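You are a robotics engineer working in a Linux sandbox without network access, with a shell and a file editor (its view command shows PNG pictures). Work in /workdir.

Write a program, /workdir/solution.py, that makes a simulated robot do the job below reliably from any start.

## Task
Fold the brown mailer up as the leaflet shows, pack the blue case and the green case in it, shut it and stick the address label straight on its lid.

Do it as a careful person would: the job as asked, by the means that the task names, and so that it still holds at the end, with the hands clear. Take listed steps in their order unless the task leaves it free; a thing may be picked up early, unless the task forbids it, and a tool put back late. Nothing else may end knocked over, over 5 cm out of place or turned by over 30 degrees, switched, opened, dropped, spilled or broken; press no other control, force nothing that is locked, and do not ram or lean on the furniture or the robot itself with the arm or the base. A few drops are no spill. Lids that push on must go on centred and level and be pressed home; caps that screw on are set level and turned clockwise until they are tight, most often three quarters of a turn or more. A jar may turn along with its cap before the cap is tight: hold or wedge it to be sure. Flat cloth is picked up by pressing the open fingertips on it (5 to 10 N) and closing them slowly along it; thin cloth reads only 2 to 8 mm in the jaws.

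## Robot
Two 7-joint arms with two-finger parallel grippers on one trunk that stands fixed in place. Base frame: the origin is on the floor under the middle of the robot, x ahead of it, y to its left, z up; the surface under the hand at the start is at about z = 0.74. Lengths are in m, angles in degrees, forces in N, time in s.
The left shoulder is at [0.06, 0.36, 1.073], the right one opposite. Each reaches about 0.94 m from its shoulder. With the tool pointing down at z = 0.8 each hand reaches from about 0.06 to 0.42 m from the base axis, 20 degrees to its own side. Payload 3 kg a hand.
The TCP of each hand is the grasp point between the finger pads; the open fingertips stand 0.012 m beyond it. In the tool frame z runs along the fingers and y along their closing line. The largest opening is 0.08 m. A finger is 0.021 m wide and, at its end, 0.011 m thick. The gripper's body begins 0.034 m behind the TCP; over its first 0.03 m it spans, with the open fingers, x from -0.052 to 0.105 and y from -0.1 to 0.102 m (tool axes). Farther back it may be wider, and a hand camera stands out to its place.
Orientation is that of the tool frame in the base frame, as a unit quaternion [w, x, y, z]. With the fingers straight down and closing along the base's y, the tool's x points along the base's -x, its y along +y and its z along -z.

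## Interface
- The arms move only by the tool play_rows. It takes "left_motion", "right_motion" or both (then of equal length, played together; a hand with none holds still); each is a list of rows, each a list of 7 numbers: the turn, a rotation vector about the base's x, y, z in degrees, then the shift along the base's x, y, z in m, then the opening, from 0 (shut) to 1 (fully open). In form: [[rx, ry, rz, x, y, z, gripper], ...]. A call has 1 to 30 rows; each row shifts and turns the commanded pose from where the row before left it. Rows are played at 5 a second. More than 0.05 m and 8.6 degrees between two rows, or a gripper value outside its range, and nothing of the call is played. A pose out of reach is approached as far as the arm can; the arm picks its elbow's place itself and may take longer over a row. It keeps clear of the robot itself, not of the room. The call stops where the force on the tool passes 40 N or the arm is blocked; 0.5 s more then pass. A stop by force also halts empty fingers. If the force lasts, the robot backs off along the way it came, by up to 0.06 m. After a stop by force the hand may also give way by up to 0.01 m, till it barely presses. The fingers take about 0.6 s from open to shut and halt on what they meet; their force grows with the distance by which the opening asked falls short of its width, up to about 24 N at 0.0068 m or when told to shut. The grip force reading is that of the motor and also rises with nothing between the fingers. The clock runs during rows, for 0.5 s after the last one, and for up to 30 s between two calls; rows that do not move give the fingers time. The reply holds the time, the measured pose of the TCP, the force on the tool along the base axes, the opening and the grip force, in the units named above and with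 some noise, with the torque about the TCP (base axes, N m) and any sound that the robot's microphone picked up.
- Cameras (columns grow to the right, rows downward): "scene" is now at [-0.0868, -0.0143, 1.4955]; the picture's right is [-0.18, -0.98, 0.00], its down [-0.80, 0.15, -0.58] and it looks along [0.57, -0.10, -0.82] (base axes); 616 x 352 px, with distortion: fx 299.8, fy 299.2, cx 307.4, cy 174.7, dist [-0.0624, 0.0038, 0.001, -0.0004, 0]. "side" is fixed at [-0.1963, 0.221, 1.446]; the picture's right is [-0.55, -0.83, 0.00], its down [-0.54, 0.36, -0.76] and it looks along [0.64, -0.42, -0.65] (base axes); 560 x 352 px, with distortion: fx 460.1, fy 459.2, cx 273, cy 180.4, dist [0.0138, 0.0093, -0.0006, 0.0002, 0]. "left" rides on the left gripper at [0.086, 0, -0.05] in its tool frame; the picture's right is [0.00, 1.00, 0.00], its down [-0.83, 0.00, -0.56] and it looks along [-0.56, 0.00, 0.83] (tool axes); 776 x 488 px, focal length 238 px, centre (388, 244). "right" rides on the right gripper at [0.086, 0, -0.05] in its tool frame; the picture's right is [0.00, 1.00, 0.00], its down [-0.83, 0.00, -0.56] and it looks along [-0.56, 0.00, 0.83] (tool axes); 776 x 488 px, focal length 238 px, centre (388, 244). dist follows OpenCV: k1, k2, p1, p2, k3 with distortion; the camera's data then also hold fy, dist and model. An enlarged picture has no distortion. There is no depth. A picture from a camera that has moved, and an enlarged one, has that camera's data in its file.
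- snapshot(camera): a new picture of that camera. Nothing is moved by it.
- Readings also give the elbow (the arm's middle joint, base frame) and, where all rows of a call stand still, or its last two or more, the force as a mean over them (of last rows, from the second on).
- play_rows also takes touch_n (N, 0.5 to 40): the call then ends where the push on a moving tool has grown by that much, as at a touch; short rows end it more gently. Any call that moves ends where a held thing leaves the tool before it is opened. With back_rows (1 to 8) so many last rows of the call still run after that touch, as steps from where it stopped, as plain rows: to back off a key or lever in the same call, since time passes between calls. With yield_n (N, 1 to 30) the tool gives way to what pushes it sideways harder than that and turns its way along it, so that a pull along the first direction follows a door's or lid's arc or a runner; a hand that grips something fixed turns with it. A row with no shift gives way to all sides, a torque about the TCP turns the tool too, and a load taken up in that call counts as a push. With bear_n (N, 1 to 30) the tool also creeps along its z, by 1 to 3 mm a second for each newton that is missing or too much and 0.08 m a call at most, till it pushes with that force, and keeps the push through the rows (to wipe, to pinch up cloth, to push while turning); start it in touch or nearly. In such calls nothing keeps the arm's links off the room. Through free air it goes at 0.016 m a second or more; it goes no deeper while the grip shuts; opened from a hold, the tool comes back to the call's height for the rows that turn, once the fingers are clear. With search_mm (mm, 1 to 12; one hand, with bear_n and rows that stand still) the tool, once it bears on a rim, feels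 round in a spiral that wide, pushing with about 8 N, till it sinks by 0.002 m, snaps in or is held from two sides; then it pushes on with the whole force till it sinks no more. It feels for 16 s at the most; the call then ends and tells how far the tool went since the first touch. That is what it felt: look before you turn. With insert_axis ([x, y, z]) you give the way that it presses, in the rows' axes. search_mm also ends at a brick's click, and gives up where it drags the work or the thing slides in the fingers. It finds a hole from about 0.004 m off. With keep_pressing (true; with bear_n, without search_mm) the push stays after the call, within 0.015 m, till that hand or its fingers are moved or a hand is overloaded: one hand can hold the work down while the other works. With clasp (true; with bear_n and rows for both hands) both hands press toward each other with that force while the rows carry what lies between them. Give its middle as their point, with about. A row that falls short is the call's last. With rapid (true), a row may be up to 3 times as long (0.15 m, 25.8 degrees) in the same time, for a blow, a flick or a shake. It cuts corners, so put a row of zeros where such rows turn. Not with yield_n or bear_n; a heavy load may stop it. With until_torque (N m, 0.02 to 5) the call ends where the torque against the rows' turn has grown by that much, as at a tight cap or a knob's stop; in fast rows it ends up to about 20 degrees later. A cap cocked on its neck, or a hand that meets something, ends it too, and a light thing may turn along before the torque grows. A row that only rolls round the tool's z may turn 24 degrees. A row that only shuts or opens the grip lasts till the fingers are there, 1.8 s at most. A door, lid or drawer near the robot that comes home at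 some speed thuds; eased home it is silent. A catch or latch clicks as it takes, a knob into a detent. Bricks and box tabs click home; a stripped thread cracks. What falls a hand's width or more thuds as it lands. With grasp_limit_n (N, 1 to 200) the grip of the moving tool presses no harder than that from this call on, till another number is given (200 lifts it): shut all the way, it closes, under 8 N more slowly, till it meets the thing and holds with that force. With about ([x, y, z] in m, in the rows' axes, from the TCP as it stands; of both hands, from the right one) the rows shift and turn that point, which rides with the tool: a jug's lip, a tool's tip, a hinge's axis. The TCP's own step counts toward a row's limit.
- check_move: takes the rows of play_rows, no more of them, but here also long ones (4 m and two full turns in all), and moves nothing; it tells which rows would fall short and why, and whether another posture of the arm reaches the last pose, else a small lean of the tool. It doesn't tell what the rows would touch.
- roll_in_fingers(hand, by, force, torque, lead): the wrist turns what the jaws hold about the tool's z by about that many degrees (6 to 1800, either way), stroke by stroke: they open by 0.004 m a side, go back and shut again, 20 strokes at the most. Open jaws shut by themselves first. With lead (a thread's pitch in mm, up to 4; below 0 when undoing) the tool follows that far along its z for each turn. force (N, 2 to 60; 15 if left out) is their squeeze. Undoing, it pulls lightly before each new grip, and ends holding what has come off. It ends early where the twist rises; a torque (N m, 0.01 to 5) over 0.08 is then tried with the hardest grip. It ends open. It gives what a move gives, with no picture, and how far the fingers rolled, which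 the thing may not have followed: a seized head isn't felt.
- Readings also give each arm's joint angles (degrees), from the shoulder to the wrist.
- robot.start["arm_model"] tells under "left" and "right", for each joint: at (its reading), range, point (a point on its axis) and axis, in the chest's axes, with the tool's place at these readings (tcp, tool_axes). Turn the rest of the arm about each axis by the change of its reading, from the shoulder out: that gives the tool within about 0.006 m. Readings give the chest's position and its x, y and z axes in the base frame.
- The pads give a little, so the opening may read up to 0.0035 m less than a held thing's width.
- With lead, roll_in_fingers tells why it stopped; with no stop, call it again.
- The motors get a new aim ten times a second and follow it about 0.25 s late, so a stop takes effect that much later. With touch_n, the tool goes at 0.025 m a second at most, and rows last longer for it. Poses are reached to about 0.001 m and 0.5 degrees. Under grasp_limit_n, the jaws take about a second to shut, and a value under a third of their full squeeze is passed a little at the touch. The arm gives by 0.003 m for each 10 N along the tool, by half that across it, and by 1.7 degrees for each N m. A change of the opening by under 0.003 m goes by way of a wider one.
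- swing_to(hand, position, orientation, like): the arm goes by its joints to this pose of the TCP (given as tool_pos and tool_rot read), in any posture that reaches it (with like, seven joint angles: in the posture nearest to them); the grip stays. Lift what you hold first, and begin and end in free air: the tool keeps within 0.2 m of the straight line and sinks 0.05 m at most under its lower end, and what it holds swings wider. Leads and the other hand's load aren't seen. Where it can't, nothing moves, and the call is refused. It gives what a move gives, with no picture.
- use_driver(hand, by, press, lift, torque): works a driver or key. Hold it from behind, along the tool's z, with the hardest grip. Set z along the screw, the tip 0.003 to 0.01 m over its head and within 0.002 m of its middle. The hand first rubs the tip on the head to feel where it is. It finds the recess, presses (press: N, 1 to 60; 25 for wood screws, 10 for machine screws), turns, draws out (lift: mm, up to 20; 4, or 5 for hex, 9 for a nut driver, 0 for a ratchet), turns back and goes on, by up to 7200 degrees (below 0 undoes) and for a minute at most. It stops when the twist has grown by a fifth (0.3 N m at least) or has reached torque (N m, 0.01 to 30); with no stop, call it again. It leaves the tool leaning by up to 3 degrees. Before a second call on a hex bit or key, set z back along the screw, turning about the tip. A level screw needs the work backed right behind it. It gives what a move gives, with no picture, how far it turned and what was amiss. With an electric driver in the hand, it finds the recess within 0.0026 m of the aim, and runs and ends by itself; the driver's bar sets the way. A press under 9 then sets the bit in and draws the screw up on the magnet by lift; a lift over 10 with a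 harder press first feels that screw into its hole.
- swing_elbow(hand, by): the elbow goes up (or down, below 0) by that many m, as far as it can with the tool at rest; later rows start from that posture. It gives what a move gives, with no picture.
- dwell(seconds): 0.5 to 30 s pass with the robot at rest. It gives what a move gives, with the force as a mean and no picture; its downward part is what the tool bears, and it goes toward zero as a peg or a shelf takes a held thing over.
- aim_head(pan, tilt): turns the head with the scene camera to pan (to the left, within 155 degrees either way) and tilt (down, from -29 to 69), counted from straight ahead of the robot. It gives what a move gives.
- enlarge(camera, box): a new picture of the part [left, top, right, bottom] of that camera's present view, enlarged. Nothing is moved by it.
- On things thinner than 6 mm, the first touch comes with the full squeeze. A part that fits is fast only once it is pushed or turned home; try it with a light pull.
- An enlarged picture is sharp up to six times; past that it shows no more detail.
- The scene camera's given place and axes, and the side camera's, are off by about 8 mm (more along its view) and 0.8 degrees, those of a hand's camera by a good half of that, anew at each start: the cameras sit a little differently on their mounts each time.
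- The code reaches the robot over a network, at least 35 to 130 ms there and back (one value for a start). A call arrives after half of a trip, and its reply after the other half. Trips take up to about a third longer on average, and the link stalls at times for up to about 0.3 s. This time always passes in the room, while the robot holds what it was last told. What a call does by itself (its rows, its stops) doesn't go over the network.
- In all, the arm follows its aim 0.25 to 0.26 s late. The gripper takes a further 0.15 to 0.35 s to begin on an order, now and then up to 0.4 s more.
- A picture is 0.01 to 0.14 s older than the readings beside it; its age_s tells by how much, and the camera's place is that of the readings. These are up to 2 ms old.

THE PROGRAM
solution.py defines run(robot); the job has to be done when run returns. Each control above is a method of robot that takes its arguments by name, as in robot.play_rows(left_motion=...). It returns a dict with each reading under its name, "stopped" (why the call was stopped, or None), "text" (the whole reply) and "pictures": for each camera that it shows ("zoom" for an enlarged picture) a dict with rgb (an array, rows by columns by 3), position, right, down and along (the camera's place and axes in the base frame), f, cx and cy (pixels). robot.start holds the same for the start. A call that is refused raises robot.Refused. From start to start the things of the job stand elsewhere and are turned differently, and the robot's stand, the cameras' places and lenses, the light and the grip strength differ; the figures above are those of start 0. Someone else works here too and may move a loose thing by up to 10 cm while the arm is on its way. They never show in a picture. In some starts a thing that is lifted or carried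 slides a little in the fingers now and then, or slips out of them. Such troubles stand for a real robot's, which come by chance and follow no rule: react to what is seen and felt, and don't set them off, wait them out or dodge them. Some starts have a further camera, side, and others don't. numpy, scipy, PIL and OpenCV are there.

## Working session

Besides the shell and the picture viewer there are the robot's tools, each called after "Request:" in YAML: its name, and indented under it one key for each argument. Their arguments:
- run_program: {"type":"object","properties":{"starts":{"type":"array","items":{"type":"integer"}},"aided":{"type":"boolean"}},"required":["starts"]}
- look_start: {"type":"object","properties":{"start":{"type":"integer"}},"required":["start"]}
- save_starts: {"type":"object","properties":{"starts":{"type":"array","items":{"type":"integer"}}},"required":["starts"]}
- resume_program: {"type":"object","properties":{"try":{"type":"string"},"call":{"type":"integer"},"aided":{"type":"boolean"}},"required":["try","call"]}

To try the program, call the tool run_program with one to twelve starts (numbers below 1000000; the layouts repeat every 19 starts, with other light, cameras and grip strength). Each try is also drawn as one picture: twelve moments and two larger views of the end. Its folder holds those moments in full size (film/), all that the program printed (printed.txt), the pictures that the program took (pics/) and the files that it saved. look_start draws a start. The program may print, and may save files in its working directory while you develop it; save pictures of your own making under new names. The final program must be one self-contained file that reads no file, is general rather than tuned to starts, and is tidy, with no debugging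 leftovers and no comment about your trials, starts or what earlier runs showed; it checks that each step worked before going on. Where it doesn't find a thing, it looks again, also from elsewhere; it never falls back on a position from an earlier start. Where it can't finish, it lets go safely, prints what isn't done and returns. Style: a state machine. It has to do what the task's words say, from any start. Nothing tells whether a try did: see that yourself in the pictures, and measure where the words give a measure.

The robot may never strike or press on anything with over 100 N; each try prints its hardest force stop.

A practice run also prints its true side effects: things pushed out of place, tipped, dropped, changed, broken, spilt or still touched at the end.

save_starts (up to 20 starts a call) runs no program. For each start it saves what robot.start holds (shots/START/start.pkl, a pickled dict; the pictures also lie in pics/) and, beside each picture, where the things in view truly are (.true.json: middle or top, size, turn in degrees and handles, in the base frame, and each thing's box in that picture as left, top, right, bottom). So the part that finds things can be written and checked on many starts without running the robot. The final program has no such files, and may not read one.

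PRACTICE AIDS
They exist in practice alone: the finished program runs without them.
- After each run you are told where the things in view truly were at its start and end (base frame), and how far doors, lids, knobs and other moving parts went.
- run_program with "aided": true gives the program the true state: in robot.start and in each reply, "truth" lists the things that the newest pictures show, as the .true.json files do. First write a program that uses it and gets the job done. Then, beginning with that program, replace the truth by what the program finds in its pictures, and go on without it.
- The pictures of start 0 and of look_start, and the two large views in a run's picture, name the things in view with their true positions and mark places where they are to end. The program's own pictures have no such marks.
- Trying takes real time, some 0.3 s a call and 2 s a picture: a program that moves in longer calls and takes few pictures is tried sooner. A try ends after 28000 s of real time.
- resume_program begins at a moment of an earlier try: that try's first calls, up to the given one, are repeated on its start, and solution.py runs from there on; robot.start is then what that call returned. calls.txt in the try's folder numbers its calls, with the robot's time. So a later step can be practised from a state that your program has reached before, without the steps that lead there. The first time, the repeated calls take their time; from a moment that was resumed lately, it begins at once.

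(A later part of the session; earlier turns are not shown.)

```bash
cd /workdir/dev; cat kin.py shape.py sight.py
```

```text
class Arm:
    """Kinematics of one arm, used to choose postures with the elbow up, off the joints' limits and off the wall."""

    EASY = np.radians([0, 0, 15, 110, 0, 70, -45])
    WEIGHTS = vec(0.15, 0.1, 0.3, 0, 0.2, 0.1, 0.1)
    MARGINS = np.radians([25, 25, 25, 15, 25, 25, 25])
    WALL_MARGIN = 0.06

    def __init__(self, hand, model, reply):
        self.wall = -np.inf
        chest, axes = np.array(reply["chest position"]), np.array(reply["chest axes"]).T
        self.at = np.radians(model["at"])
        self.low, self.high = np.radians(model["range"]).T
        self.points = chest + np.array(model["point"]) @ axes.T
        self.axes = np.array([unit(axes @ axis) for axis in model["axis"]])
        self.tcp = chest + axes @ model["tcp"]
        self.tool = Rotation.from_matrix(axes @ np.array(model["tool_axes"]).T).as_matrix()
        self.cover(1 if hand == "right" else -1)

    def cover(self, side):
        """Covers the arm with balls; each is moved by the joints before its link."""
        points, axes = self.points, self.axes
        wrist = points[5] - axes[5] * ((points[5] - points[4]) @ axes[5])
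        forearm = axes[4] * np.sign(axes[4] @ (wrist - points[3]))
        bulge = axes[5] * side

        def tool(*at):
            return self.tcp + self.tool @ at

        rods = [(2, points[1], points[2], 0.06), (3, points[3] - 0.06 * axes[3], points[3] + 0.06 * axes[3], 0.06),
                (4, wrist - 0.33 * forearm, wrist - 0.2 * forearm, 0.06), (5, wrist - 0.2 * forearm + 0.07 * bulge, wrist + 0.085 * bulge, 0.045),
                (5, wrist + 0.06 * bulge, wrist, 0.052), (6, wrist, tool(0, 0, -0.21), 0.052), (7, tool(0, 0, -0.25), tool(0, 0, -0.13), 0.045),
                (7, tool(0, -0.078, -0.07), tool(0, 0.078, -0.07), 0.035), (7, tool(-0.038, 0, -0.065), tool(0.095, 0, -0.067), 0.02)]
        self.links = np.repeat([link for link, *_ in rods], 7)
        self.centres = np.vstack([np.linspace(a, b, 7) for _, a, b, _ in rods])
        self.radii = np.repeat([radius for *_, radius in rods], 7)

    def chain(self, q):
        """The tool's pose, the balls' centres, and the joints' points and axes at these angles."""
        turns, shifts = [np.eye(3)], [np.zeros(3)]
        for point, step in zip(self.points, Rotation.from_rotvec(self.axes * (q - self.at)[:, None]).as_matrix()):
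            shifts.append(shifts[-1] + turns[-1] @ (point - step @ point))
            turns.append(turns[-1] @ step)
        turns, shifts = np.array(turns), np.array(shifts)
        return (Pose(turns[7] @ self.tcp + shifts[7], turns[7] @ self.tool, 0),
                np.einsum("nij,nj->ni", turns[self.links], self.centres) + shifts[self.links],
                np.einsum("nij,nj->ni", turns[:7], self.points) + shifts[:7], np.einsum("nij,nj->ni", turns[:7], self.axes))

    def balls(self, q):
        return self.chain(q)[1]

    def discomfort(self, q, balls):
        """How far a posture is from the easy one, and how near to the joints' limits and to the wall."""
        return (self.WEIGHTS * (q - self.EASY), 3 * np.maximum(0, self.MARGINS - np.minimum(q - self.low, self.high - q)),
                15 * np.maximum(0, self.wall + self.WALL_MARGIN + self.radii - balls[:, 1]) * (self.links < 7))

    def strain(self, q):
        return np.sum(np.concatenate(self.discomfort(q, self.balls(q))) ** 2)

    def solve(self, pose, seed):
        """A comfortable posture near `seed` that reaches the pose, or None."""
        moved = np.arange(7) < self.links[:, None]

        def residuals(q):
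            tool, balls, _, _ = self.chain(q)
            return np.concatenate([(tool.p - pose.p) * 300, np.radians(turn_between(pose.R, tool.R)) * 60, [q[2] - seed[2]], *self.discomfort(q, balls)])

        def slopes(q):
            tool, balls, points, axes = self.chain(q)
            _, crowded, walled = self.discomfort(q, balls)
            sideways = np.cross(axes, balls[:, None] - points)[..., 1] * moved * (walled > 0)[:, None]
            return np.vstack([np.cross(axes, tool.p - points).T * 300, axes.T * 60, np.eye(7)[2], np.diag(self.WEIGHTS),
                              3 * np.diag((crowded > 0) * np.sign(2 * q - self.low - self.high)), -15 * sideways])

        fit = least_squares(residuals, np.clip(seed, self.low + 0.07, self.high - 0.07), slopes,
                            bounds=(self.low + 0.06, self.high - 0.06), max_nfev=40, ftol=1e-3)
        return fit.x if np.linalg.norm(fit.fun[:6]) < 0.5 else None

    def follow(self, q, path):
        """The postures on the way from pose to pose with the least motion, or None if the arm can't follow."""
        way = [q]
        for pose in path:
            for _ in range(60):
                tool, _, points, axes = self.chain(way[-1])
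                error = np.r_[pose.p - tool.p, np.radians(turn_between(tool.R, pose.R)) / 4]
                size = np.linalg.norm(error)
                if size < 2 * MM:
                    break
                slopes = np.vstack([np.cross(axes, tool.p - points).T, axes.T / 4])
                way.append(np.clip(way[-1] + np.linalg.pinv(slopes) @ error * min(1, 0.025 / size), self.low + 0.05, self.high - 0.05))
            else:
                return None
        return way

    def postures(self, path):
        """The postures in which to begin a path, each after the worst strain on the way, the best first."""
        found = []
        for key in {1, len(path) // 2, len(path) - 1} if len(path) > 1 else {0}:
            for elbow, twist, roll in ((0, 0, -140), (-10, 0, -45), (30, 0, -45), (0, 0, 60), (10, 110, -45), (10, -70, -140)):
                q = self.solve(path[key], np.radians([20, 20, elbow, 110, twist, 55, roll]))
                before = q is not None and self.follow(q, path[:key][::-1])
                after = before and self.follow(q, path[key + 1:])
                if after:
                    found.append((max(self.strain(passed) for passed in before + after), before[-1]))
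        return sorted(found, key=lambda posture: posture[0])

    def effort(self, path):
        return min((strain for strain, _ in self.postures(path)), default=np.inf)

    def wall_gap(self, q):
        return ((self.balls(q)[:, 1] - self.radii).min() - self.wall) / MM

    def gap(self, q, other, other_q):
        """The least distance to the other arm, in mm."""
        return (np.linalg.norm(self.balls(q)[:, None] - other.balls(other_q), axis=2) - self.radii[:, None] - other.radii).min() / MM


# ---------------------------------------------------------------- the mailer (mm; x along the base, y toward the lid)

CARD = 3.0
HINGE_Z = CARD / 2
WALL_Y = 45.6        # front and back creases
WALL = 58.0          # height of the walls
RIM_Z = WALL + CARD
EAR_X = 80.0
SIDE_X = 83.2        # creases of the outer side walls
FLAP_X = 204.5       # ends of the side flaps
LID = 87.6
WING_X = 72.0
TUCK_Y = WALL_Y + WALL + LID
TUCK = 50.8
MIDDLE = (0, 30, 0)  # the flat blank needs least room when it turns about this point

LABEL_X = 19.0       # the label's place on the lid
LABEL_THIRD = 22.0   # the label bends at its thirds
FEEDER_Z = 75.0


@dataclass
class Flap:
    """A flap of the flat blank: a point of its crease, where it points and its length."""
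    name: str
    crease: np.ndarray
    outward: np.ndarray
    length: float

    def at(self, out, up):
        return self.crease + self.outward * out + UP * up


FRONT_WALL = Flap("front wall", vec(60, -WALL_Y, 0), FRONT, WALL)
TUCK_FLAP = Flap("tuck flap", vec(8, TUCK_Y, 0), BACK, TUCK)
TUCK_EDGE = Flap("tuck flap", vec(32, TUCK_Y, 0), BACK, TUCK)
SIDE_FLAP = Flap("side flap", vec(FLAP_X - 60, 0, 0), OUTWARD, 63)
CASES = ("blue", "green")
CASE_SIZE = (98.0, 52.0, 16.0)


# ---------------------------------------------------------------- seeing (mm; heights from the table)

def on_table(p):
    return (np.asarray(p) - UP * TABLE) / MM


def oblong(left, right, front, back):
    return [(left, front), (right, front), (right, back), (left, back)]


def block(xs, ys, zs):
    return np.array(list(product(xs, ys, zs)), float)


class Model:
    """Convex panels joined by creases. Its state is x, y, yaw and the angle of each crease.

    A panel is given by its name, its parent's name, the way that it points, its crease's distance that way and its outline.
    """

    def __init__(self, panels, low, high, spacing):
        self.names = [name for name, *_ in panels]
        self.parents = [self.names.index(parent or name) for name, parent, *_ in panels]
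        self.axes = np.array([np.cross(outward, UP) if parent else UP for _, parent, outward, *_ in panels])
        self.pivots = np.array([outward * distance + UP * HINGE_Z for _, _, outward, distance, _ in panels])
        self.carried = np.eye(len(panels), dtype=bool)
        for panel, parent in enumerate(self.parents):
            self.carried[panel] |= self.carried[parent]
        self.corners = [np.array([(x, y, z) for z in (low, high) for x, y in outline]) for *_, outline in panels]
        edges = []
        for panel, corners in enumerate(self.corners):
            for face in np.split(corners, 2):
                for a, b in zip(face, np.roll(face, 1, axis=0)):
                    count = int(np.ceil(np.linalg.norm(b - a) / 5))
                    edges += [(panel, *a + (b - a) * (step + 0.5) / count, *unit(b - a)) for step in range(count)]
        self.edges = np.array(edges)
        grid = block(np.arange(-15, 16) * spacing, np.arange(-15, 17) * spacing, [high])
        within = np.array([[cv2.pointPolygonTest(np.float32(outline), at[:2], True) for *_, outline in panels] for at in grid])
        depth = within.max(1) / spacing
        self.faces, self.surround = np.column_stack([within.argmax(1), grid])[depth > 0.1], grid[(depth < -0.6) & (depth > -1.6)]

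    def frames(self, state):
        turns, shifts = [], []
        for parent, pivot, step in zip(self.parents, self.pivots, Rotation.from_rotvec(self.axes * state[2:, None], degrees=True).as_matrix()):
            R, t = (turns[parent], shifts[parent]) if turns else (np.eye(3), vec(*state[:2], 0))
            turns.append(R @ step)
            shifts.append(t + R @ (pivot - step @ pivot))
        return np.array(turns), np.array(shifts)

    def solids(self, state):
        return [corners @ R.T + t for corners, R, t in zip(self.corners, *self.frames(state))]

    def surface(self, state):
        turns, shifts = self.frames(state)
        panel = self.faces[:, 0].astype(int)
        return np.einsum("nij,nj->ni", turns[panel], self.faces[:, 1:]) + shifts[panel]

    def outline(self, state):
        """Points on the panels' edges, the edges' directions, and how the points move with the state."""
        turns, shifts = self.frames(state)
        panel = self.edges[:, 0].astype(int)
        points = np.einsum("nij,nj->ni", turns[panel], self.edges[:, 1:4]) + shifts[panel]
        levers = points[:, None] - (np.einsum("nij,nj->ni", turns, self.pivots) + shifts)
        swings = np.radians(np.cross(np.einsum("nij,nj->ni", turns, self.axes), levers)) * self.carried[panel, :, None]
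        return (points, np.einsum("nij,nj->ni", turns[panel], self.edges[:, 4:]),
                np.concatenate([np.broadcast_to(np.eye(3)[:2], (len(points), 2, 3)), swings], axis=1))


def mailer_model():
    corner = [(47.5 + 20 * cos(a), TUCK_Y + TUCK - 20 + 20 * sin(a)) for a in (0, 30, 60, 90)]
    panels = [("base", None, BACK, 0, oblong(-SIDE_X, SIDE_X, -WALL_Y, WALL_Y)),
              ("front wall", "base", FRONT, WALL_Y, oblong(-EAR_X, EAR_X, -WALL_Y - WALL, -WALL_Y)),
              ("back wall", "base", BACK, WALL_Y, oblong(-EAR_X, EAR_X, WALL_Y, WALL_Y + WALL)),
              ("lid", "back wall", BACK, WALL_Y + WALL, oblong(-WING_X, WING_X, WALL_Y + WALL, TUCK_Y)),
              ("tuck flap", "lid", BACK, TUCK_Y, [(-67.5, TUCK_Y), (67.5, TUCK_Y)] + corner + [(-x, y) for x, y in corner[::-1]])]
    ear = [(EAR_X, 49), (121, 49), (121, 86), (97, 101.5), (EAR_X, 101.5)]
    for hand, side in zip(HANDS, (-1, 1)):
        for name, parent, outline in (("front ear", "front wall", [(x, -y) for x, y in ear]), ("back ear", "back wall", ear),
                                      ("outer wall", "base", oblong(SIDE_X, 141.3, -46.5, 46.5)),
                                      ("wall top", f"{hand} outer wall", oblong(141.3, 148, -42.5, 42.5)),
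                                      ("inner wall", f"{hand} wall top", [(148, -42.3), (FLAP_X, -39.5), (FLAP_X, 39.5), (148, 42.3)]),
                                      ("lid wing", "lid", [(WING_X, 106), (88, 111), (103, 121), (114, 132), (121, 143), (121, 167), (WING_X, 184)])):
            panels.append((f"{hand} {name}", parent, OUTWARD * side, outline[0][0], [(x * side, y) for x, y in outline]))
    return Model(panels, 0, CARD, 22)


def slab(length, width, low, high):
    return Model([("slab", None, BACK, 0, oblong(-length / 2, length / 2, -width / 2, width / 2))], low, high, width / 7)


def robot_solids(hands, camera):
    """Convex solids that cover both arms with some room to spare, but for the camera itself."""
    ball = block(*[(-1, 0, 1)] * 3)
    ball = np.array([1.08 * unit(way) for way in ball if way.any()])
    solids = []
    for hand, arm in hands.arms.items():
        pose, half = hands.measured(hand), hands.width(hand) / 2
        parts = [block((-24, 24), (-106, 106), (-33, -112)), block((-55, 0), (-45, 45), (-44, -86))]
        if hand != camera:
            parts += [block((0, 92), (-14, 14), (-72, -112)), block((76, 116), (-22, 22), (-48, -90))]
        for side in (-1, 1):
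            tip, knee, root = (block((-13, 13), side * (half + vec(*ys)), [z]) for ys, z in (((-3, 15), 15), ((-3, 17), -6), ((-3, 30), -23)))
            parts += [np.vstack([tip, knee]), np.vstack([knee, root, root - UP * 14])]
        solids += [on_table(pose.p) + part @ pose.R.T for part in parts]
        centres = on_table(arm.balls(hands.joints(hand))).reshape(-1, 7, 3)
        solids += [np.vstack([rod[0] + ball * (radius + 10), rod[-1] + ball * (radius + 10)]) for rod, radius in zip(centres[:-2], arm.radii[::7] / MM)][:None if hand != camera else -2]
    return solids


class View:
    """One picture. `shade` is above zero where it shows the colour that is looked for, and `evidence` tells how surely."""

    NEAR = 4.0

    def __init__(self, camera, picture, error, robot):
        self.camera, self.picture = camera, picture
        self.rgb = cv2.GaussianBlur(picture["rgb"].astype(np.float32), (0, 0), 0.8)
        self.f, self.centre = picture["f"], vec(picture["cx"], picture["cy"]) - 0.5
        if "dist" in picture:
            self.rgb = cv2.undistort(self.rgb, np.array([[self.f, 0, self.centre[0]], [0, self.f, self.centre[1]], UP]), vec(*picture["dist"]))
        self.size = np.array(self.rgb.shape[1::-1])
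        self.correct(error)
        self.robot_depth = np.full(self.size[::-1], 1e4, np.float32)
        depths = [max(self.NEAR, self.inward(solid)[:, 2].min()) for solid in robot]
        for index in np.argsort(depths)[::-1]:
            self.fill(self.robot_depth, robot[index], depths[index])
        self.shade = self.evidence = None

    def correct(self, error):
        """`error` is the camera's shift (mm) and turn (degrees) on its mount, in its own axes."""
        given = np.array([self.picture[axis] for axis in ("right", "down", "along")]).T
        self.position = on_table(self.picture["position"]) + given @ error[:3]
        self.axes = given @ Rotation.from_rotvec(error[3:], degrees=True).as_matrix()

    def inward(self, points):
        return (points - self.position) @ self.axes

    def pixels(self, inward):
        depth = inward[..., 2:]
        return np.where(depth > self.NEAR / 2, inward[..., :2] * self.f / np.maximum(depth, 1) + self.centre, -1e4)

    @staticmethod
    def read(image, pixels, outside=0.0):
        flat = np.clip(pixels, -3e4, 3e4).astype(np.float32).reshape(-1, pixels.shape[-2], 2)
        return cv2.remap(image, flat, None, cv2.INTER_LINEAR, borderValue=outside).reshape(pixels.shape[:-1] + image.shape[2:])

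    def at(self, image, points, outside=0.0):
        return self.read(image, self.pixels(self.inward(points)), outside)

    def fill(self, image, solid, value):
        inward = self.inward(solid)
        ahead = inward[:, 2] > self.NEAR
        if not ahead.any():
            return
        if not ahead.all():
            a, b = inward[ahead, None], inward[~ahead]
            inward = np.vstack([a[:, 0], (a + (b - a) * (a[..., 2:] - self.NEAR) / (a - b)[..., 2:]).reshape(-1, 3)])
        pixels = inward[:, :2] * self.f / inward[:, 2:] + self.centre
        if (pixels.max(0) > 0).all() and (pixels.min(0) < self.size).all():
            cv2.fillConvexPoly(image, cv2.convexHull((pixels * 8).astype(np.int32)), float(value), shift=3)

    def silhouette(self, solids):
        mask = np.zeros(self.size[::-1], np.uint8)
        for solid in solids:
            self.fill(mask, solid, 1)
        return mask

    def look_for(self, shade, scale):
        """What the robot may hide is no evidence against a thing."""
        self.shade = shade
        evidence = np.tanh(shade / scale)
        self.evidence = np.where(self.robot_depth < 1e4, np.maximum(evidence, 0), evidence)

    def support(self, solids):
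        """By how many pixels the picture speaks for these solids."""
        mask = self.silhouette(solids)
        return cv2.mean(self.evidence, mask)[0] * cv2.countNonZero(mask)

    def misses(self, solids, points, directions, reach):
        """Seeks the thing's rim in the picture, within `reach` mm of each point on the solids' silhouette.

        Returns the points in sight, their way to the rim in mm (NaN without one), its uncertainty, and its direction in the camera's axes.
        """
        inward = self.inward(points)
        pixels, rays = self.pixels(inward), inward / np.maximum(inward[:, 2:], 1)
        ways = np.cross(rays, directions @ self.axes)
        lengths = np.linalg.norm(ways[:, :2], axis=1)
        normals = ways[:, :2] / (lengths[:, None] + 1e-9)
        mask = self.silhouette(solids).astype(np.float32)
        before, behind = (self.read(mask, pixels + normals * side, 0.5) for side in (1.6, -1.6))
        chosen = np.flatnonzero((abs(before - behind) > 0.8) & (lengths > 0.2) & (inward[:, 2] > 20))
        if not chosen.size:
            return chosen, vec(), vec(), np.zeros((0, 3))
        sign = np.sign(behind - before)[chosen, None]
        normals, ways, depth = normals[chosen] * sign, ways[chosen] * sign, inward[chosen, 2]
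        pixel = depth / self.f * lengths[chosen] / np.linalg.norm(ways, axis=1)
        parts = np.linspace(-1, 1, 41)
        span = np.maximum(reach / pixel, 3)[:, None, None]
        line = pixels[chosen, None] + normals[:, None] * span * parts[:, None]
        step = normals[:, None] * np.maximum(span / 20, 1.3)
        crossing = (self.read(self.evidence, line - 1.5 * step) > 0.15) & (self.read(self.evidence, line + 1.5 * step) < 0.01)
        contrast = (self.read(self.shade, line - step) - self.read(self.shade, line + step)) * crossing * np.exp(-parts ** 2)
        best = np.arange(len(chosen)), contrast.argmax(1)
        rim = (line + 1.5 * step)[best]
        found = (contrast[best] > 0) & (self.read(self.shade, rim) < 0)
        free = self.read(self.robot_depth, np.where(found[:, None], rim, pixels[chosen])) > depth + 5
        misses = np.where(found, parts[best[1]] * span.ravel() * pixel, np.nan)
        return chosen[free], misses[free], np.hypot(0.7, 0.7 * pixel[free]), (ways / np.linalg.norm(ways, axis=1)[:, None])[free]


@dataclass
class Fit:
    state: np.ndarray
    errors: np.ndarray      # of the cameras
    covariance: np.ndarray  # of the state and the errors
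    matched: float          # the share of the rim in sight that is where the state puts it


class Cameras:
    """Fits models to pictures, and learns from the fits how each camera sits on its mount."""

    NAMES = ("left", "right", "scene")
    SPREAD = vec(*[4, 4, 9, 0.35, 0.35, 0.35] * 2, 7, 7, 20, 0.7, 0.7, 0.7)
    SHARE = 0.08  # neighbouring points of a rim are not independent

    def __init__(self):
        self.errors, self.covariance = np.zeros(18), np.diag(self.SPREAD ** 2)

    def columns(self, camera):
        return 6 * self.NAMES.index(camera) + np.arange(6)

    def fit(self, views, model, state, spread, reaches=(24, 16, 12, 8, 5, 3.5, 3)):
        """Refines a state, which is expected to be right within `spread`."""
        size = len(state)
        prior = guess = np.r_[state, self.errors]
        known = block_diag(np.diag(1 / spread ** 2), np.linalg.inv(self.covariance))
        for reach in reaches:
            solids, (points, directions, motion) = model.solids(guess[:size]), model.outline(guess[:size])
            rows = []
            for view in views:
                columns = size + self.columns(view.camera)
                view.correct(guess[columns])
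                found, misses, noise, ways = view.misses(solids, points, directions, reach)
                slopes = np.zeros((len(found), len(guess)))
                slopes[:, :size] = np.einsum("nki,ni->nk", motion[found], ways @ view.axes.T)
                slopes[:, columns] = -np.hstack([ways, np.radians(np.cross(view.inward(points[found]), ways))])
                rows.append((slopes, misses, noise))
            slopes, misses, noise = map(np.concatenate, zip(*rows))
            matched = np.sum(abs(misses) < 1 + 1.5 * noise) / (len(misses) + 10)
            slopes, misses, noise = (values[np.isfinite(misses)] for values in (slopes, misses, noise))
            step = np.zeros(len(guess))
            for width in (reach / 2, reach / 4, reach / 6):
                weights = self.SHARE / (noise ** 2 + (reach / 8) ** 2) / (1 + (misses - slopes @ step) ** 2 / (width ** 2 + noise ** 2))
                information = known + slopes.T * weights @ slopes
                step = np.linalg.solve(information, slopes.T @ (weights * misses) + known @ (prior - guess))
            guess = guess + step
        self.correct(views)
        return Fit(guess[:size], guess[size:], np.linalg.inv(information), matched)

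    def correct(self, views):
        for view in views:
            view.correct(self.errors[self.columns(view.camera)])

    def learn(self, fit):
        self.errors, self.covariance = fit.errors, fit.covariance[-18:, -18:] + np.diag((self.SPREAD / 60) ** 2)


def search(views, xs, ys, yaws, inside, outside=None):
    """The x, y and yaw at which the points `inside` best show the colour looked for and the points `outside` don't, and how well."""
    places = block(xs, ys, [0]).astype(np.float32)[:, None]

    def score(points, yaw):
        turned = (points @ turn(UP, yaw).T).astype(np.float32)
        return sum(view.at(view.evidence, places + turned).mean(1) for view in views) / len(views)

    scores = np.array([score(inside, yaw) - (0 if outside is None else score(outside, yaw)) for yaw in yaws])
    yaw, place = np.unravel_index(scores.argmax(), scores.shape)
    return vec(*places[place, 0, :2], yaws[yaw]), scores.max()
```

```bash
cd /workdir/dev; cat eyes.py; cat stub.py
```

```text
CHAINS = [("front wall",), ("back wall", "lid", "tuck flap")] + [
    tuple(f"{hand} {part}" for part in parts) for hand in HANDS
    for parts in (("front ear",), ("back ear",), ("outer wall", "wall top", "inner wall"), ("lid wing",))]


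def around(value, reach, step):
    return value + np.arange(-reach, reach + step / 2, step)


def site_of(state):
    return Site(vec(*state[:2] * MM, TABLE), wrap(state[2]))


class Eyes:
    """Finds the things in the pictures and keeps track of the mailer's place and folds."""

    MAT = vec(408, 800)
    MAILER = mailer_model()
    CASE = slab(*CASE_SIZE[:2], 0, CASE_SIZE[2])
    FED_LABEL, STUCK_LABEL = (slab(50, 3 * LABEL_THIRD, z, z) for z in (FEEDER_Z, RIM_Z))

    def __init__(self, robot, hands):
        self.robot, self.hands = robot, hands
        self.cameras = Cameras()
        self.scene = None
        self.balance = {camera: np.ones(3, np.float32) for camera in Cameras.NAMES}
        self.mat = self.site = self.label = None
        self.cases = {}
        self.angles = dict.fromkeys(self.MAILER.names[1:], 0.0)
        self.bent = set()
        self.ranges = {}

    # ---- pictures

    def picture(self, camera, about, radius):
        """A hand camera's picture, or the scene camera's enlarged about a point."""
        if camera != "scene" or about is None:
            return self.robot.snapshot(camera=camera)["pictures"][camera]
        inward = self.scene.inward(about)
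        half = self.scene.size / self.scene.size[0] * self.scene.f * radius / inward[2]
        middle = np.clip(self.scene.pixels(inward), 20, self.scene.size - 20)
        box = np.r_[np.maximum(middle - half, 0), np.minimum(middle + half, self.scene.size)]
        return self.robot.enlarge(camera="scene", box=box.astype(int).tolist())["pictures"]["zoom"]

    def views(self, cameras, about=None, radius=320):
        views = [View(camera, self.picture(camera, about, radius), self.cameras.errors[self.cameras.columns(camera)], robot_solids(self.hands, camera))
                 for camera in cameras]
        for view in views:
            view.rgb *= self.balance[view.camera]
        return views

    @staticmethod
    def look_for(views, colour):
        for view in views:
            red, green, blue = cv2.split(view.rgb + 4)
            if colour == "brown":
                view.look_for(red - 1.43 * blue, 0.09 * blue + 2)
                continue
            shade = np.minimum(blue - 1.5 * red, 3 * (blue - green)) if colour == "blue" else np.minimum(green - 1.57 * red, 3 * (green - blue))
            outlines, _ = cv2.findContours((shade > 0).astype(np.uint8), cv2.RETR_EXTERNAL, cv2.CHAIN_APPROX_SIMPLE)
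            printed = cv2.erode(cv2.drawContours(np.zeros(shade.shape, np.uint8), outlines, -1, 1, cv2.FILLED), None) > 0
            view.look_for(np.where(printed, np.maximum(shade, 8), shade), 0.09 * red + 2)

    # ---- the work place

    def find_mat(self, view):
        """The grey mat's front right corner, by the step to the bench's warmer colour."""
        xs, ys = np.arange(80, 1100, 4.0), np.arange(-750, 520, 4.0)
        table = block(xs, ys, [0]).reshape(len(xs), len(ys), 3)
        rgb = cv2.GaussianBlur(view.at(view.rgb, table), (0, 0), 0.6) + 4
        warmth = np.log(rgb[..., 0] / rgb[..., 2])
        deep, long = (self.MAT / 4).astype(int)
        rows, columns, step = len(xs) - deep, len(ys) - long, np.float32([[1, 0, 0, 0, -1]])
        front, back, right, left = (cv2.boxFilter(np.exp(-((cv2.filter2D(warmth, -1, kernel) - 0.17) / 0.1) ** 2), -1, size, anchor=(0, 0))
                                    for kernel, size in ((step.T, (long, 1)), (-step.T, (long, 1)), (step, (1, deep)), (-step, (1, deep))))
        score = front[:rows, :columns] + back[deep:, :columns] + right[:rows, :columns] + left[:rows, long:]
        if score.max() < 1:
            raise Trouble("the mat is not in sight")
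        row, column = np.unravel_index(score.argmax(), score.shape)
        self.mat = vec(xs[row], ys[column])

    def over_mat(self, step, margin):
        return [np.arange(start + margin, start + size - margin, step) for start, size in zip(self.mat, self.MAT)]

    def take_balance(self, views):
        """Scales each camera's colours so that the mat is grey."""
        mat = block(*self.over_mat(10, 20), [0])
        for view in views:
            rgb = view.at(view.rgb, mat)[view.at(view.robot_depth, mat) > 9e3] + 1
            if len(rgb) < 100:
                raise Trouble(f"the {view.camera} camera does not see the mat")
            ratios = rgb[:, 1:2] / rgb
            warmth = np.log(ratios[:, 2] / ratios[:, 0])
            gains = np.median(ratios[warmth < np.percentile(warmth, 25) + 0.1], axis=0)
            view.rgb *= gains
            self.balance[view.camera] *= gains

    def survey(self):
        """Finds the mat, the flat blank, the cases and the label."""
        views = self.views(Cameras.NAMES)
        self.scene = views[-1]
        self.find_mat(self.scene)
        self.take_balance(views)
        self.look_for(views, "brown")
        self.site = site_of(search(views, *self.over_mat(16, 30), np.arange(0, 360, 8), self.MAILER.faces[:, 1:], self.MAILER.surround)[0])
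        self.fit_mailer(views)
        self.find_mat(self.scene)
        for colour in CASES:
            self.fit_case(views, colour)
        self.fit_fed_label(views)

    # ---- the mailer

    def state(self, site, angles):
        return vec(*site.origin[:2] / MM, site.yaw, *angles.values())

    def foresee(self, goals):
        """Tells that these creases were bent toward these angles. Until `settle`, each look weighs how far they went."""
        for name, goal in goals.items():
            passed = (*self.ranges.get(name, ()), self.angles[name], goal)
            self.ranges[name], self.angles[name] = (min(passed), max(passed)), goal
        self.bent.update(goals)

    def settle(self):
        self.ranges = {}

    def likeliest_folds(self, views, site):
        """Tries the foreseen creases at all angles on their way, those of the same flap together."""
        def candidates(name):
            low, high = self.ranges[name]
            return [self.angles[name], *(angle for angle in np.linspace(low, high, 1 + int(np.ceil((high - low) / 15))) if abs(angle - self.angles[name]) > 7)]

        def support(trial):
            solids = self.MAILER.solids(self.state(site, {**angles, **trial}))
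            changes = [abs(angle - self.angles[name]) for name, angle in trial.items()]
            return sum(view.support(solids) for view in views) - 2 * sum(changes) - 120 * any(changes)

        angles = dict(self.angles)
        for chain in CHAINS:
            names = [name for name in chain if name in self.ranges]
            if names:
                angles.update(max((dict(zip(names, choice)) for choice in product(*map(candidates, names))), key=support))
        return angles

    def fit_from(self, views, site):
        spread = vec(20, 20, 8, *[8 if name in self.ranges else 3 if name in self.bent else 0.4 for name in self.angles])
        for _ in range(3):
            state = self.state(site, self.likeliest_folds(views, site))
            fit = self.cameras.fit(views, self.MAILER, state, spread)
            site = site_of(fit.state)
            if not self.ranges or abs(fit.state - state)[:3].max() < 1.5:
                break
        return fit

    def fit_mailer(self, views):
        """Follows the mailer from where it was last; if that doesn't fit the pictures, seeks it farther off."""
        fit = self.fit_from(views, self.site)
        if fit.matched < 0.7:
            x, y, yaw = self.state(self.site, {})
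            surface = self.MAILER.surface(self.state(site_of(np.zeros(3)), self.angles))
            place, _ = search(views, around(x, 140, 10), around(y, 140, 10), around(yaw, 48, 6), surface)
            fit = max(fit, self.fit_from(views, site_of(place)), key=lambda fit: fit.matched)
        self.fit = fit
        if fit.matched < 0.45:
            raise Trouble("the mailer is not seen as it should be")
        if fit.matched > 0.88:
            self.cameras.learn(fit)
            self.cameras.correct(views)
        self.site = site_of(fit.state)
        self.angles = {name: angle if name in self.bent else 0.0 for name, angle in zip(self.angles, fit.state[3:])}

    def check_mailer(self):
        views = self.views(Cameras.NAMES, on_table(self.site.point((0, 30, 50))))
        self.look_for(views, "brown")
        self.fit_mailer(views)
        return views

    def slopes(self):
        return self.angles["back wall"], self.angles["back wall"] + self.angles["lid"]

    # ---- cases and label

    def fit_case(self, views, colour):
        self.look_for(views, colour)
        place, score = search(views, *self.over_mat(10, -100), np.arange(0, 180, 15), self.CASE.faces[::2, 1:], 1.15 * self.CASE.surround - UP * 10)
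        self.fit = fit = self.cameras.fit(views, self.CASE, place, vec(20, 20, 15), (16, 10, 6, 4, 3))
        self.score = score * len(views)
        if score * len(views) < 0.7:
            raise Trouble(f"the {colour} case is not in sight")
        self.cases[colour] = site_of(fit.state)

    def find_case(self, colour):
        self.fit_case(self.views(("left", "scene"), on_table(self.cases[colour].origin)), colour)
        return self.cases[colour]

    def fit_label(self, views, model, xs, ys, yaws, around_it):
        """Finds the label as a patch that is brighter than the points around it, then its rim by a level just under its own brightness."""
        papers = []
        for view in views:
            line = 3 * view.f / np.linalg.norm(view.position - vec(xs.mean(), ys.mean(), FEEDER_Z))
            papers.append(cv2.morphologyEx(view.rgb[..., 2] + 4, cv2.MORPH_CLOSE, np.ones([2 * int(line) + 1] * 2)))
            view.evidence = np.where(view.robot_depth < 1e4, 0, np.log(papers[-1] / np.median(papers[-1])))
        place, score = search(views, xs, ys, yaws, model.faces[:, 1:], around_it)
        for view, paper in zip(views, papers):
            level = np.percentile(view.at(paper, model.surface(place), 255), 70)
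            view.look_for(paper - 0.86 * level, 0.05 * level)
        self.fit = fit = self.cameras.fit(views, model, place, vec(12, 12, 10), (10, 7, 5, 3, 3))
        self.score = score * len(views)
        if fit.matched < 0.3:
            raise Trouble("the label is not in sight")
        return site_of(fit.state)

    def fit_fed_label(self, views):
        feeder = np.vstack([block((-40, -20, 0, 20, 40), (50, 65, 80), [FEEDER_Z]), self.FED_LABEL.surround])
        self.label = self.fit_label(views, self.FED_LABEL, self.over_mat(6, -60)[0], self.mat[1] + np.arange(0, 330, 6), np.arange(-160, -15, 10), feeder)

    def find_label(self):
        self.fit_fed_label(self.views(("right", "scene"), on_table(self.label.point((0, 0, FEEDER_Z))), 200))
        return self.label

    def find_stuck_label(self):
        views = self.check_mailer()
        x, y, yaw = self.state(Site(self.site.point((LABEL_X, 0, 0)), self.site.yaw), {})
        return self.fit_label(views, self.STUCK_LABEL, around(x, 12, 3), around(y, 40, 4), around(yaw, 20, 5), block((-36, 36), (-25, 0, 25), [RIM_Z]))
"""kinematic dry run of the whole job: python stub.py layouts"""
import pickle,sys,io,contextlib,multiprocessing as mp,traceback
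from lay import things
for f in('core.py','kin.py','shape.py','fold.py','job.py','consts.py'): exec(compile(open('/workdir/dev/'+f).read(),f,'exec'))
def caller():
    fr=sys._getframe(2); out=[]
    while fr: out.append(fr.f_code.co_name); fr=fr.f_back
    return out
class R:
    class Refused(Exception): pass
    def __init__(s,k):
        s.start=st=dict(pickle.load(open(f'/workdir/shots/{k}/start.pkl','rb'))); st['arm_model']=MODEL; s.s=dict(st,text='',stopped=None); s.A={h:Arm(h,MODEL[h],st) for h in HANDS}; s.notes={}; s.t=0
        s.q={h:np.radians(st[h+'_joint angles']) for h in HANDS}; s.P={h:s.A[h].chain(s.q[h])[0] for h in HANDS}; s.w={h:.08 for h in HANDS}; s.wall=LAYOUTS[k][1]-.015; s.A['right'].wall=s.wall; s.out()
    def out(s):
        for h in HANDS:
            q=Rotation.from_matrix(s.P[h].R).as_quat(); s.s.update({h+'_tool_pos':s.P[h].p,h+'_tool_rot':[q[3],*q[:3]],h+'_gripper_width':s.w[h],h+'_joint angles':np.degrees(s.q[h]),h+'_force':[0,0,24*(getattr(s,'keep',0)==h)]})
        return dict(s.s)
    def note(s,what,v,h):
        c=caller(); n=[x for x in c if x in vars(Worker) and x not in('move','bear','land','carry','travel','approach','fly_over') or x=='drag']; k=(G.state[:8],h[0],n[0] if n else '',what)
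        if V and k not in s.notes and what!='q4':
            fr=sys._getframe(1); ls=[]
            while fr: ls+=['%s:%d'%(fr.f_code.co_name,fr.f_lineno)]*(fr.f_code.co_filename=='fold.py' and fr.f_code.co_name!='move'); fr=fr.f_back
            G.v.append('     ! %s %s %s q%s p%s'%(k,round(v),ls[:3],np.degrees(s.q[h]).round().astype(int),(s.P[h].p*1000).round().astype(int)))
        s.notes[k]=min(s.notes.get(k,999),v)
    def check(s,h):
        o=HANDS[h=='left']; g=s.A[h].gap(s.q[h],s.A[o],s.q[o]); w=s.A[h].wall_gap(s.q[h]); q4=np.degrees(s.q[h][3])
        if g<12: s.note('gap',g,h)
        if w<3: s.note('wall',w,h)
        if q4>166: s.note('q4',-q4,h)
    def play_rows(s,**k):
        c=caller(); s.s['text']='click' if 'latch_side' in c else ''
        for h in HANDS:
            rows=k.get(h+'_motion',[]); assert len(rows)<=30
            if rows: s.t+=(.2*len(rows)+.6)/(1+('left_motion' in k and 'right_motion' in k))
            if rows and getattr(s,'keep',0)==h: s.keep=0
            if rows and k.get('keep_pressing'): s.keep=h
            for r in rows:
                assert np.linalg.norm(r[:3])<=8.6 and np.linalg.norm(r[3:6])<=0.05 and 0<=r[6]<=1,r
                s.P[h]=Pose(s.P[h].p+r[3:6],Rotation.from_rotvec(r[:3],degrees=True).as_matrix()@s.P[h].R,0); s.w[h]=max(r[6]*.08,.051 if {'take_case','carry'}&set(c) else .002)
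                q=s.A[h].follow(s.q[h],[s.P[h]])
                if q is None: s.note('REACH',0,h)
                else: s.q[h]=q[-1]
                s.check(h)
        return s.out()
    def swing_to(s,hand,position,orientation,like):
        s.t+=3; a=s.q[hand]
        if G.state.startswith(V): G.v.append('   %s %s swing %s'%(G.state,hand,np.degrees(np.radians(like)).round().astype(int)))
        for q in np.linspace(a,np.radians(like),10): s.q[hand]=q; s.check(hand)
        if abs(a-s.q[hand])[:6].max()>np.radians(130): s.note('bigswing',-np.degrees(abs(a-s.q[hand]).max()),hand)
        s.P[hand]=Pose(vec(*position),Rotation.from_quat([*orientation[1:],orientation[0]]).as_matrix(),0); return s.out()
class G: state=''
V=tuple(sys.argv[2].split(',')) if len(sys.argv)>2 else ()
class Eyes:
    def __init__(s,r,h):
        T=things(G.k); g=lambda n:[Site(vec(*t['c'][:2],TABLE),t['yaw']) for t in T if t['name']==n]
        s.site=g('brown mailer')[0]; s.cases=dict(zip(CASES,g('case'))); s.label=g('address label')[0]; G.E=s; s.n=0
        s.angles=type('A',(),{'__getitem__':lambda _,k:(95 if 'expect' in caller() or 'raise_side' in caller() else 80 if k in('front wall',) else 30 if k=='tuck flap' else 0)})()
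    def check_mailer(s): s.n+=1
    def slopes(s): return 84,92
    def survey(s): return *LAYOUTS[G.k][:2],s.label
    def find_case(s,c): G.c=c; return s.cases[c]
    def check_packed(s,c): pass
    def find_label(s): return s.label
    def find_stuck_label(s): return Site(s.site.point((19,0,0)),s.site.yaw)
_drag=drag
def drag(hands,eyes,places,shift,by):
    _drag(hands,eyes,places,shift,by); m=eyes.site.point(MIDDLE)+shift*.73; yaw=eyes.site.yaw+by*.73; eyes.site=Site(m-Site(m*0,yaw).point(MIDDLE),yaw)
_draw=Worker.draw
def draw(s,goal): _draw(s,goal); G.E.site=Site(goal.origin+vec(*DXY,0),goal.yaw+DYAW)
Worker.draw=draw
import os; DYAW=float(os.environ.get('DYAW',0)); DXY=eval(os.environ.get('DXY','0,0'))
_park=Worker.park_case
def park(s,place,o): _park(s,place,o); G.E.cases[G.c]=place
Worker.park_case=park
_sw=Hands.swing
def sw(s,hand,*path):
    try: return _sw(s,hand,*path)
    except Trouble:
        a=s.arms[hand]; o=HANDS[hand=='left']; P=a.postures(list(path)); G.v.append('   NOWAY %s %s now %s'%(hand,[p.p.round(3) for p in path],np.degrees(s.joints(hand)).round())+''.join('\n      %.1f %s gap %.0f wall %.0f'%(c,np.degrees(q).round(),a.gap(q,s.arms[o],s.joints(o)),a.wall_gap(q)) for c,q in P[:3])); raise KeyboardInterrupt
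Hands.swing=sw
def one(k):
    G.k=k; G.v=[]; r=R(k); o=io.StringIO()
    with contextlib.redirect_stdout(o):
        try:
            job=Job(r)
            def told(st,f):
                def g(): G.state=st.name; return f()
                return g
            job.steps={k:told(k,f) for k,f in job.steps.items()}; job.run()
        except KeyboardInterrupt: print('NOWAY',G.state,G.v[-1])
        except Exception: traceback.print_exc(file=o)
    if V: return '\n'.join([str(k)]+G.v)
    return '%d t%.0f looks %d %s  %s'%(k,r.t,G.E.n,o.getvalue().strip()[:600].replace('The mailer is folded, packed, shut and labelled.','ok'),'; '.join('%s %.0f'%(' '.join(a),abs(v) if a[3] in('q4','bigswing') else v) for a,v in r.notes.items()))
with mp.Pool(2) as p:
    for s in p.imap(one,eval(sys.argv[1])): print(s,flush=True)
```

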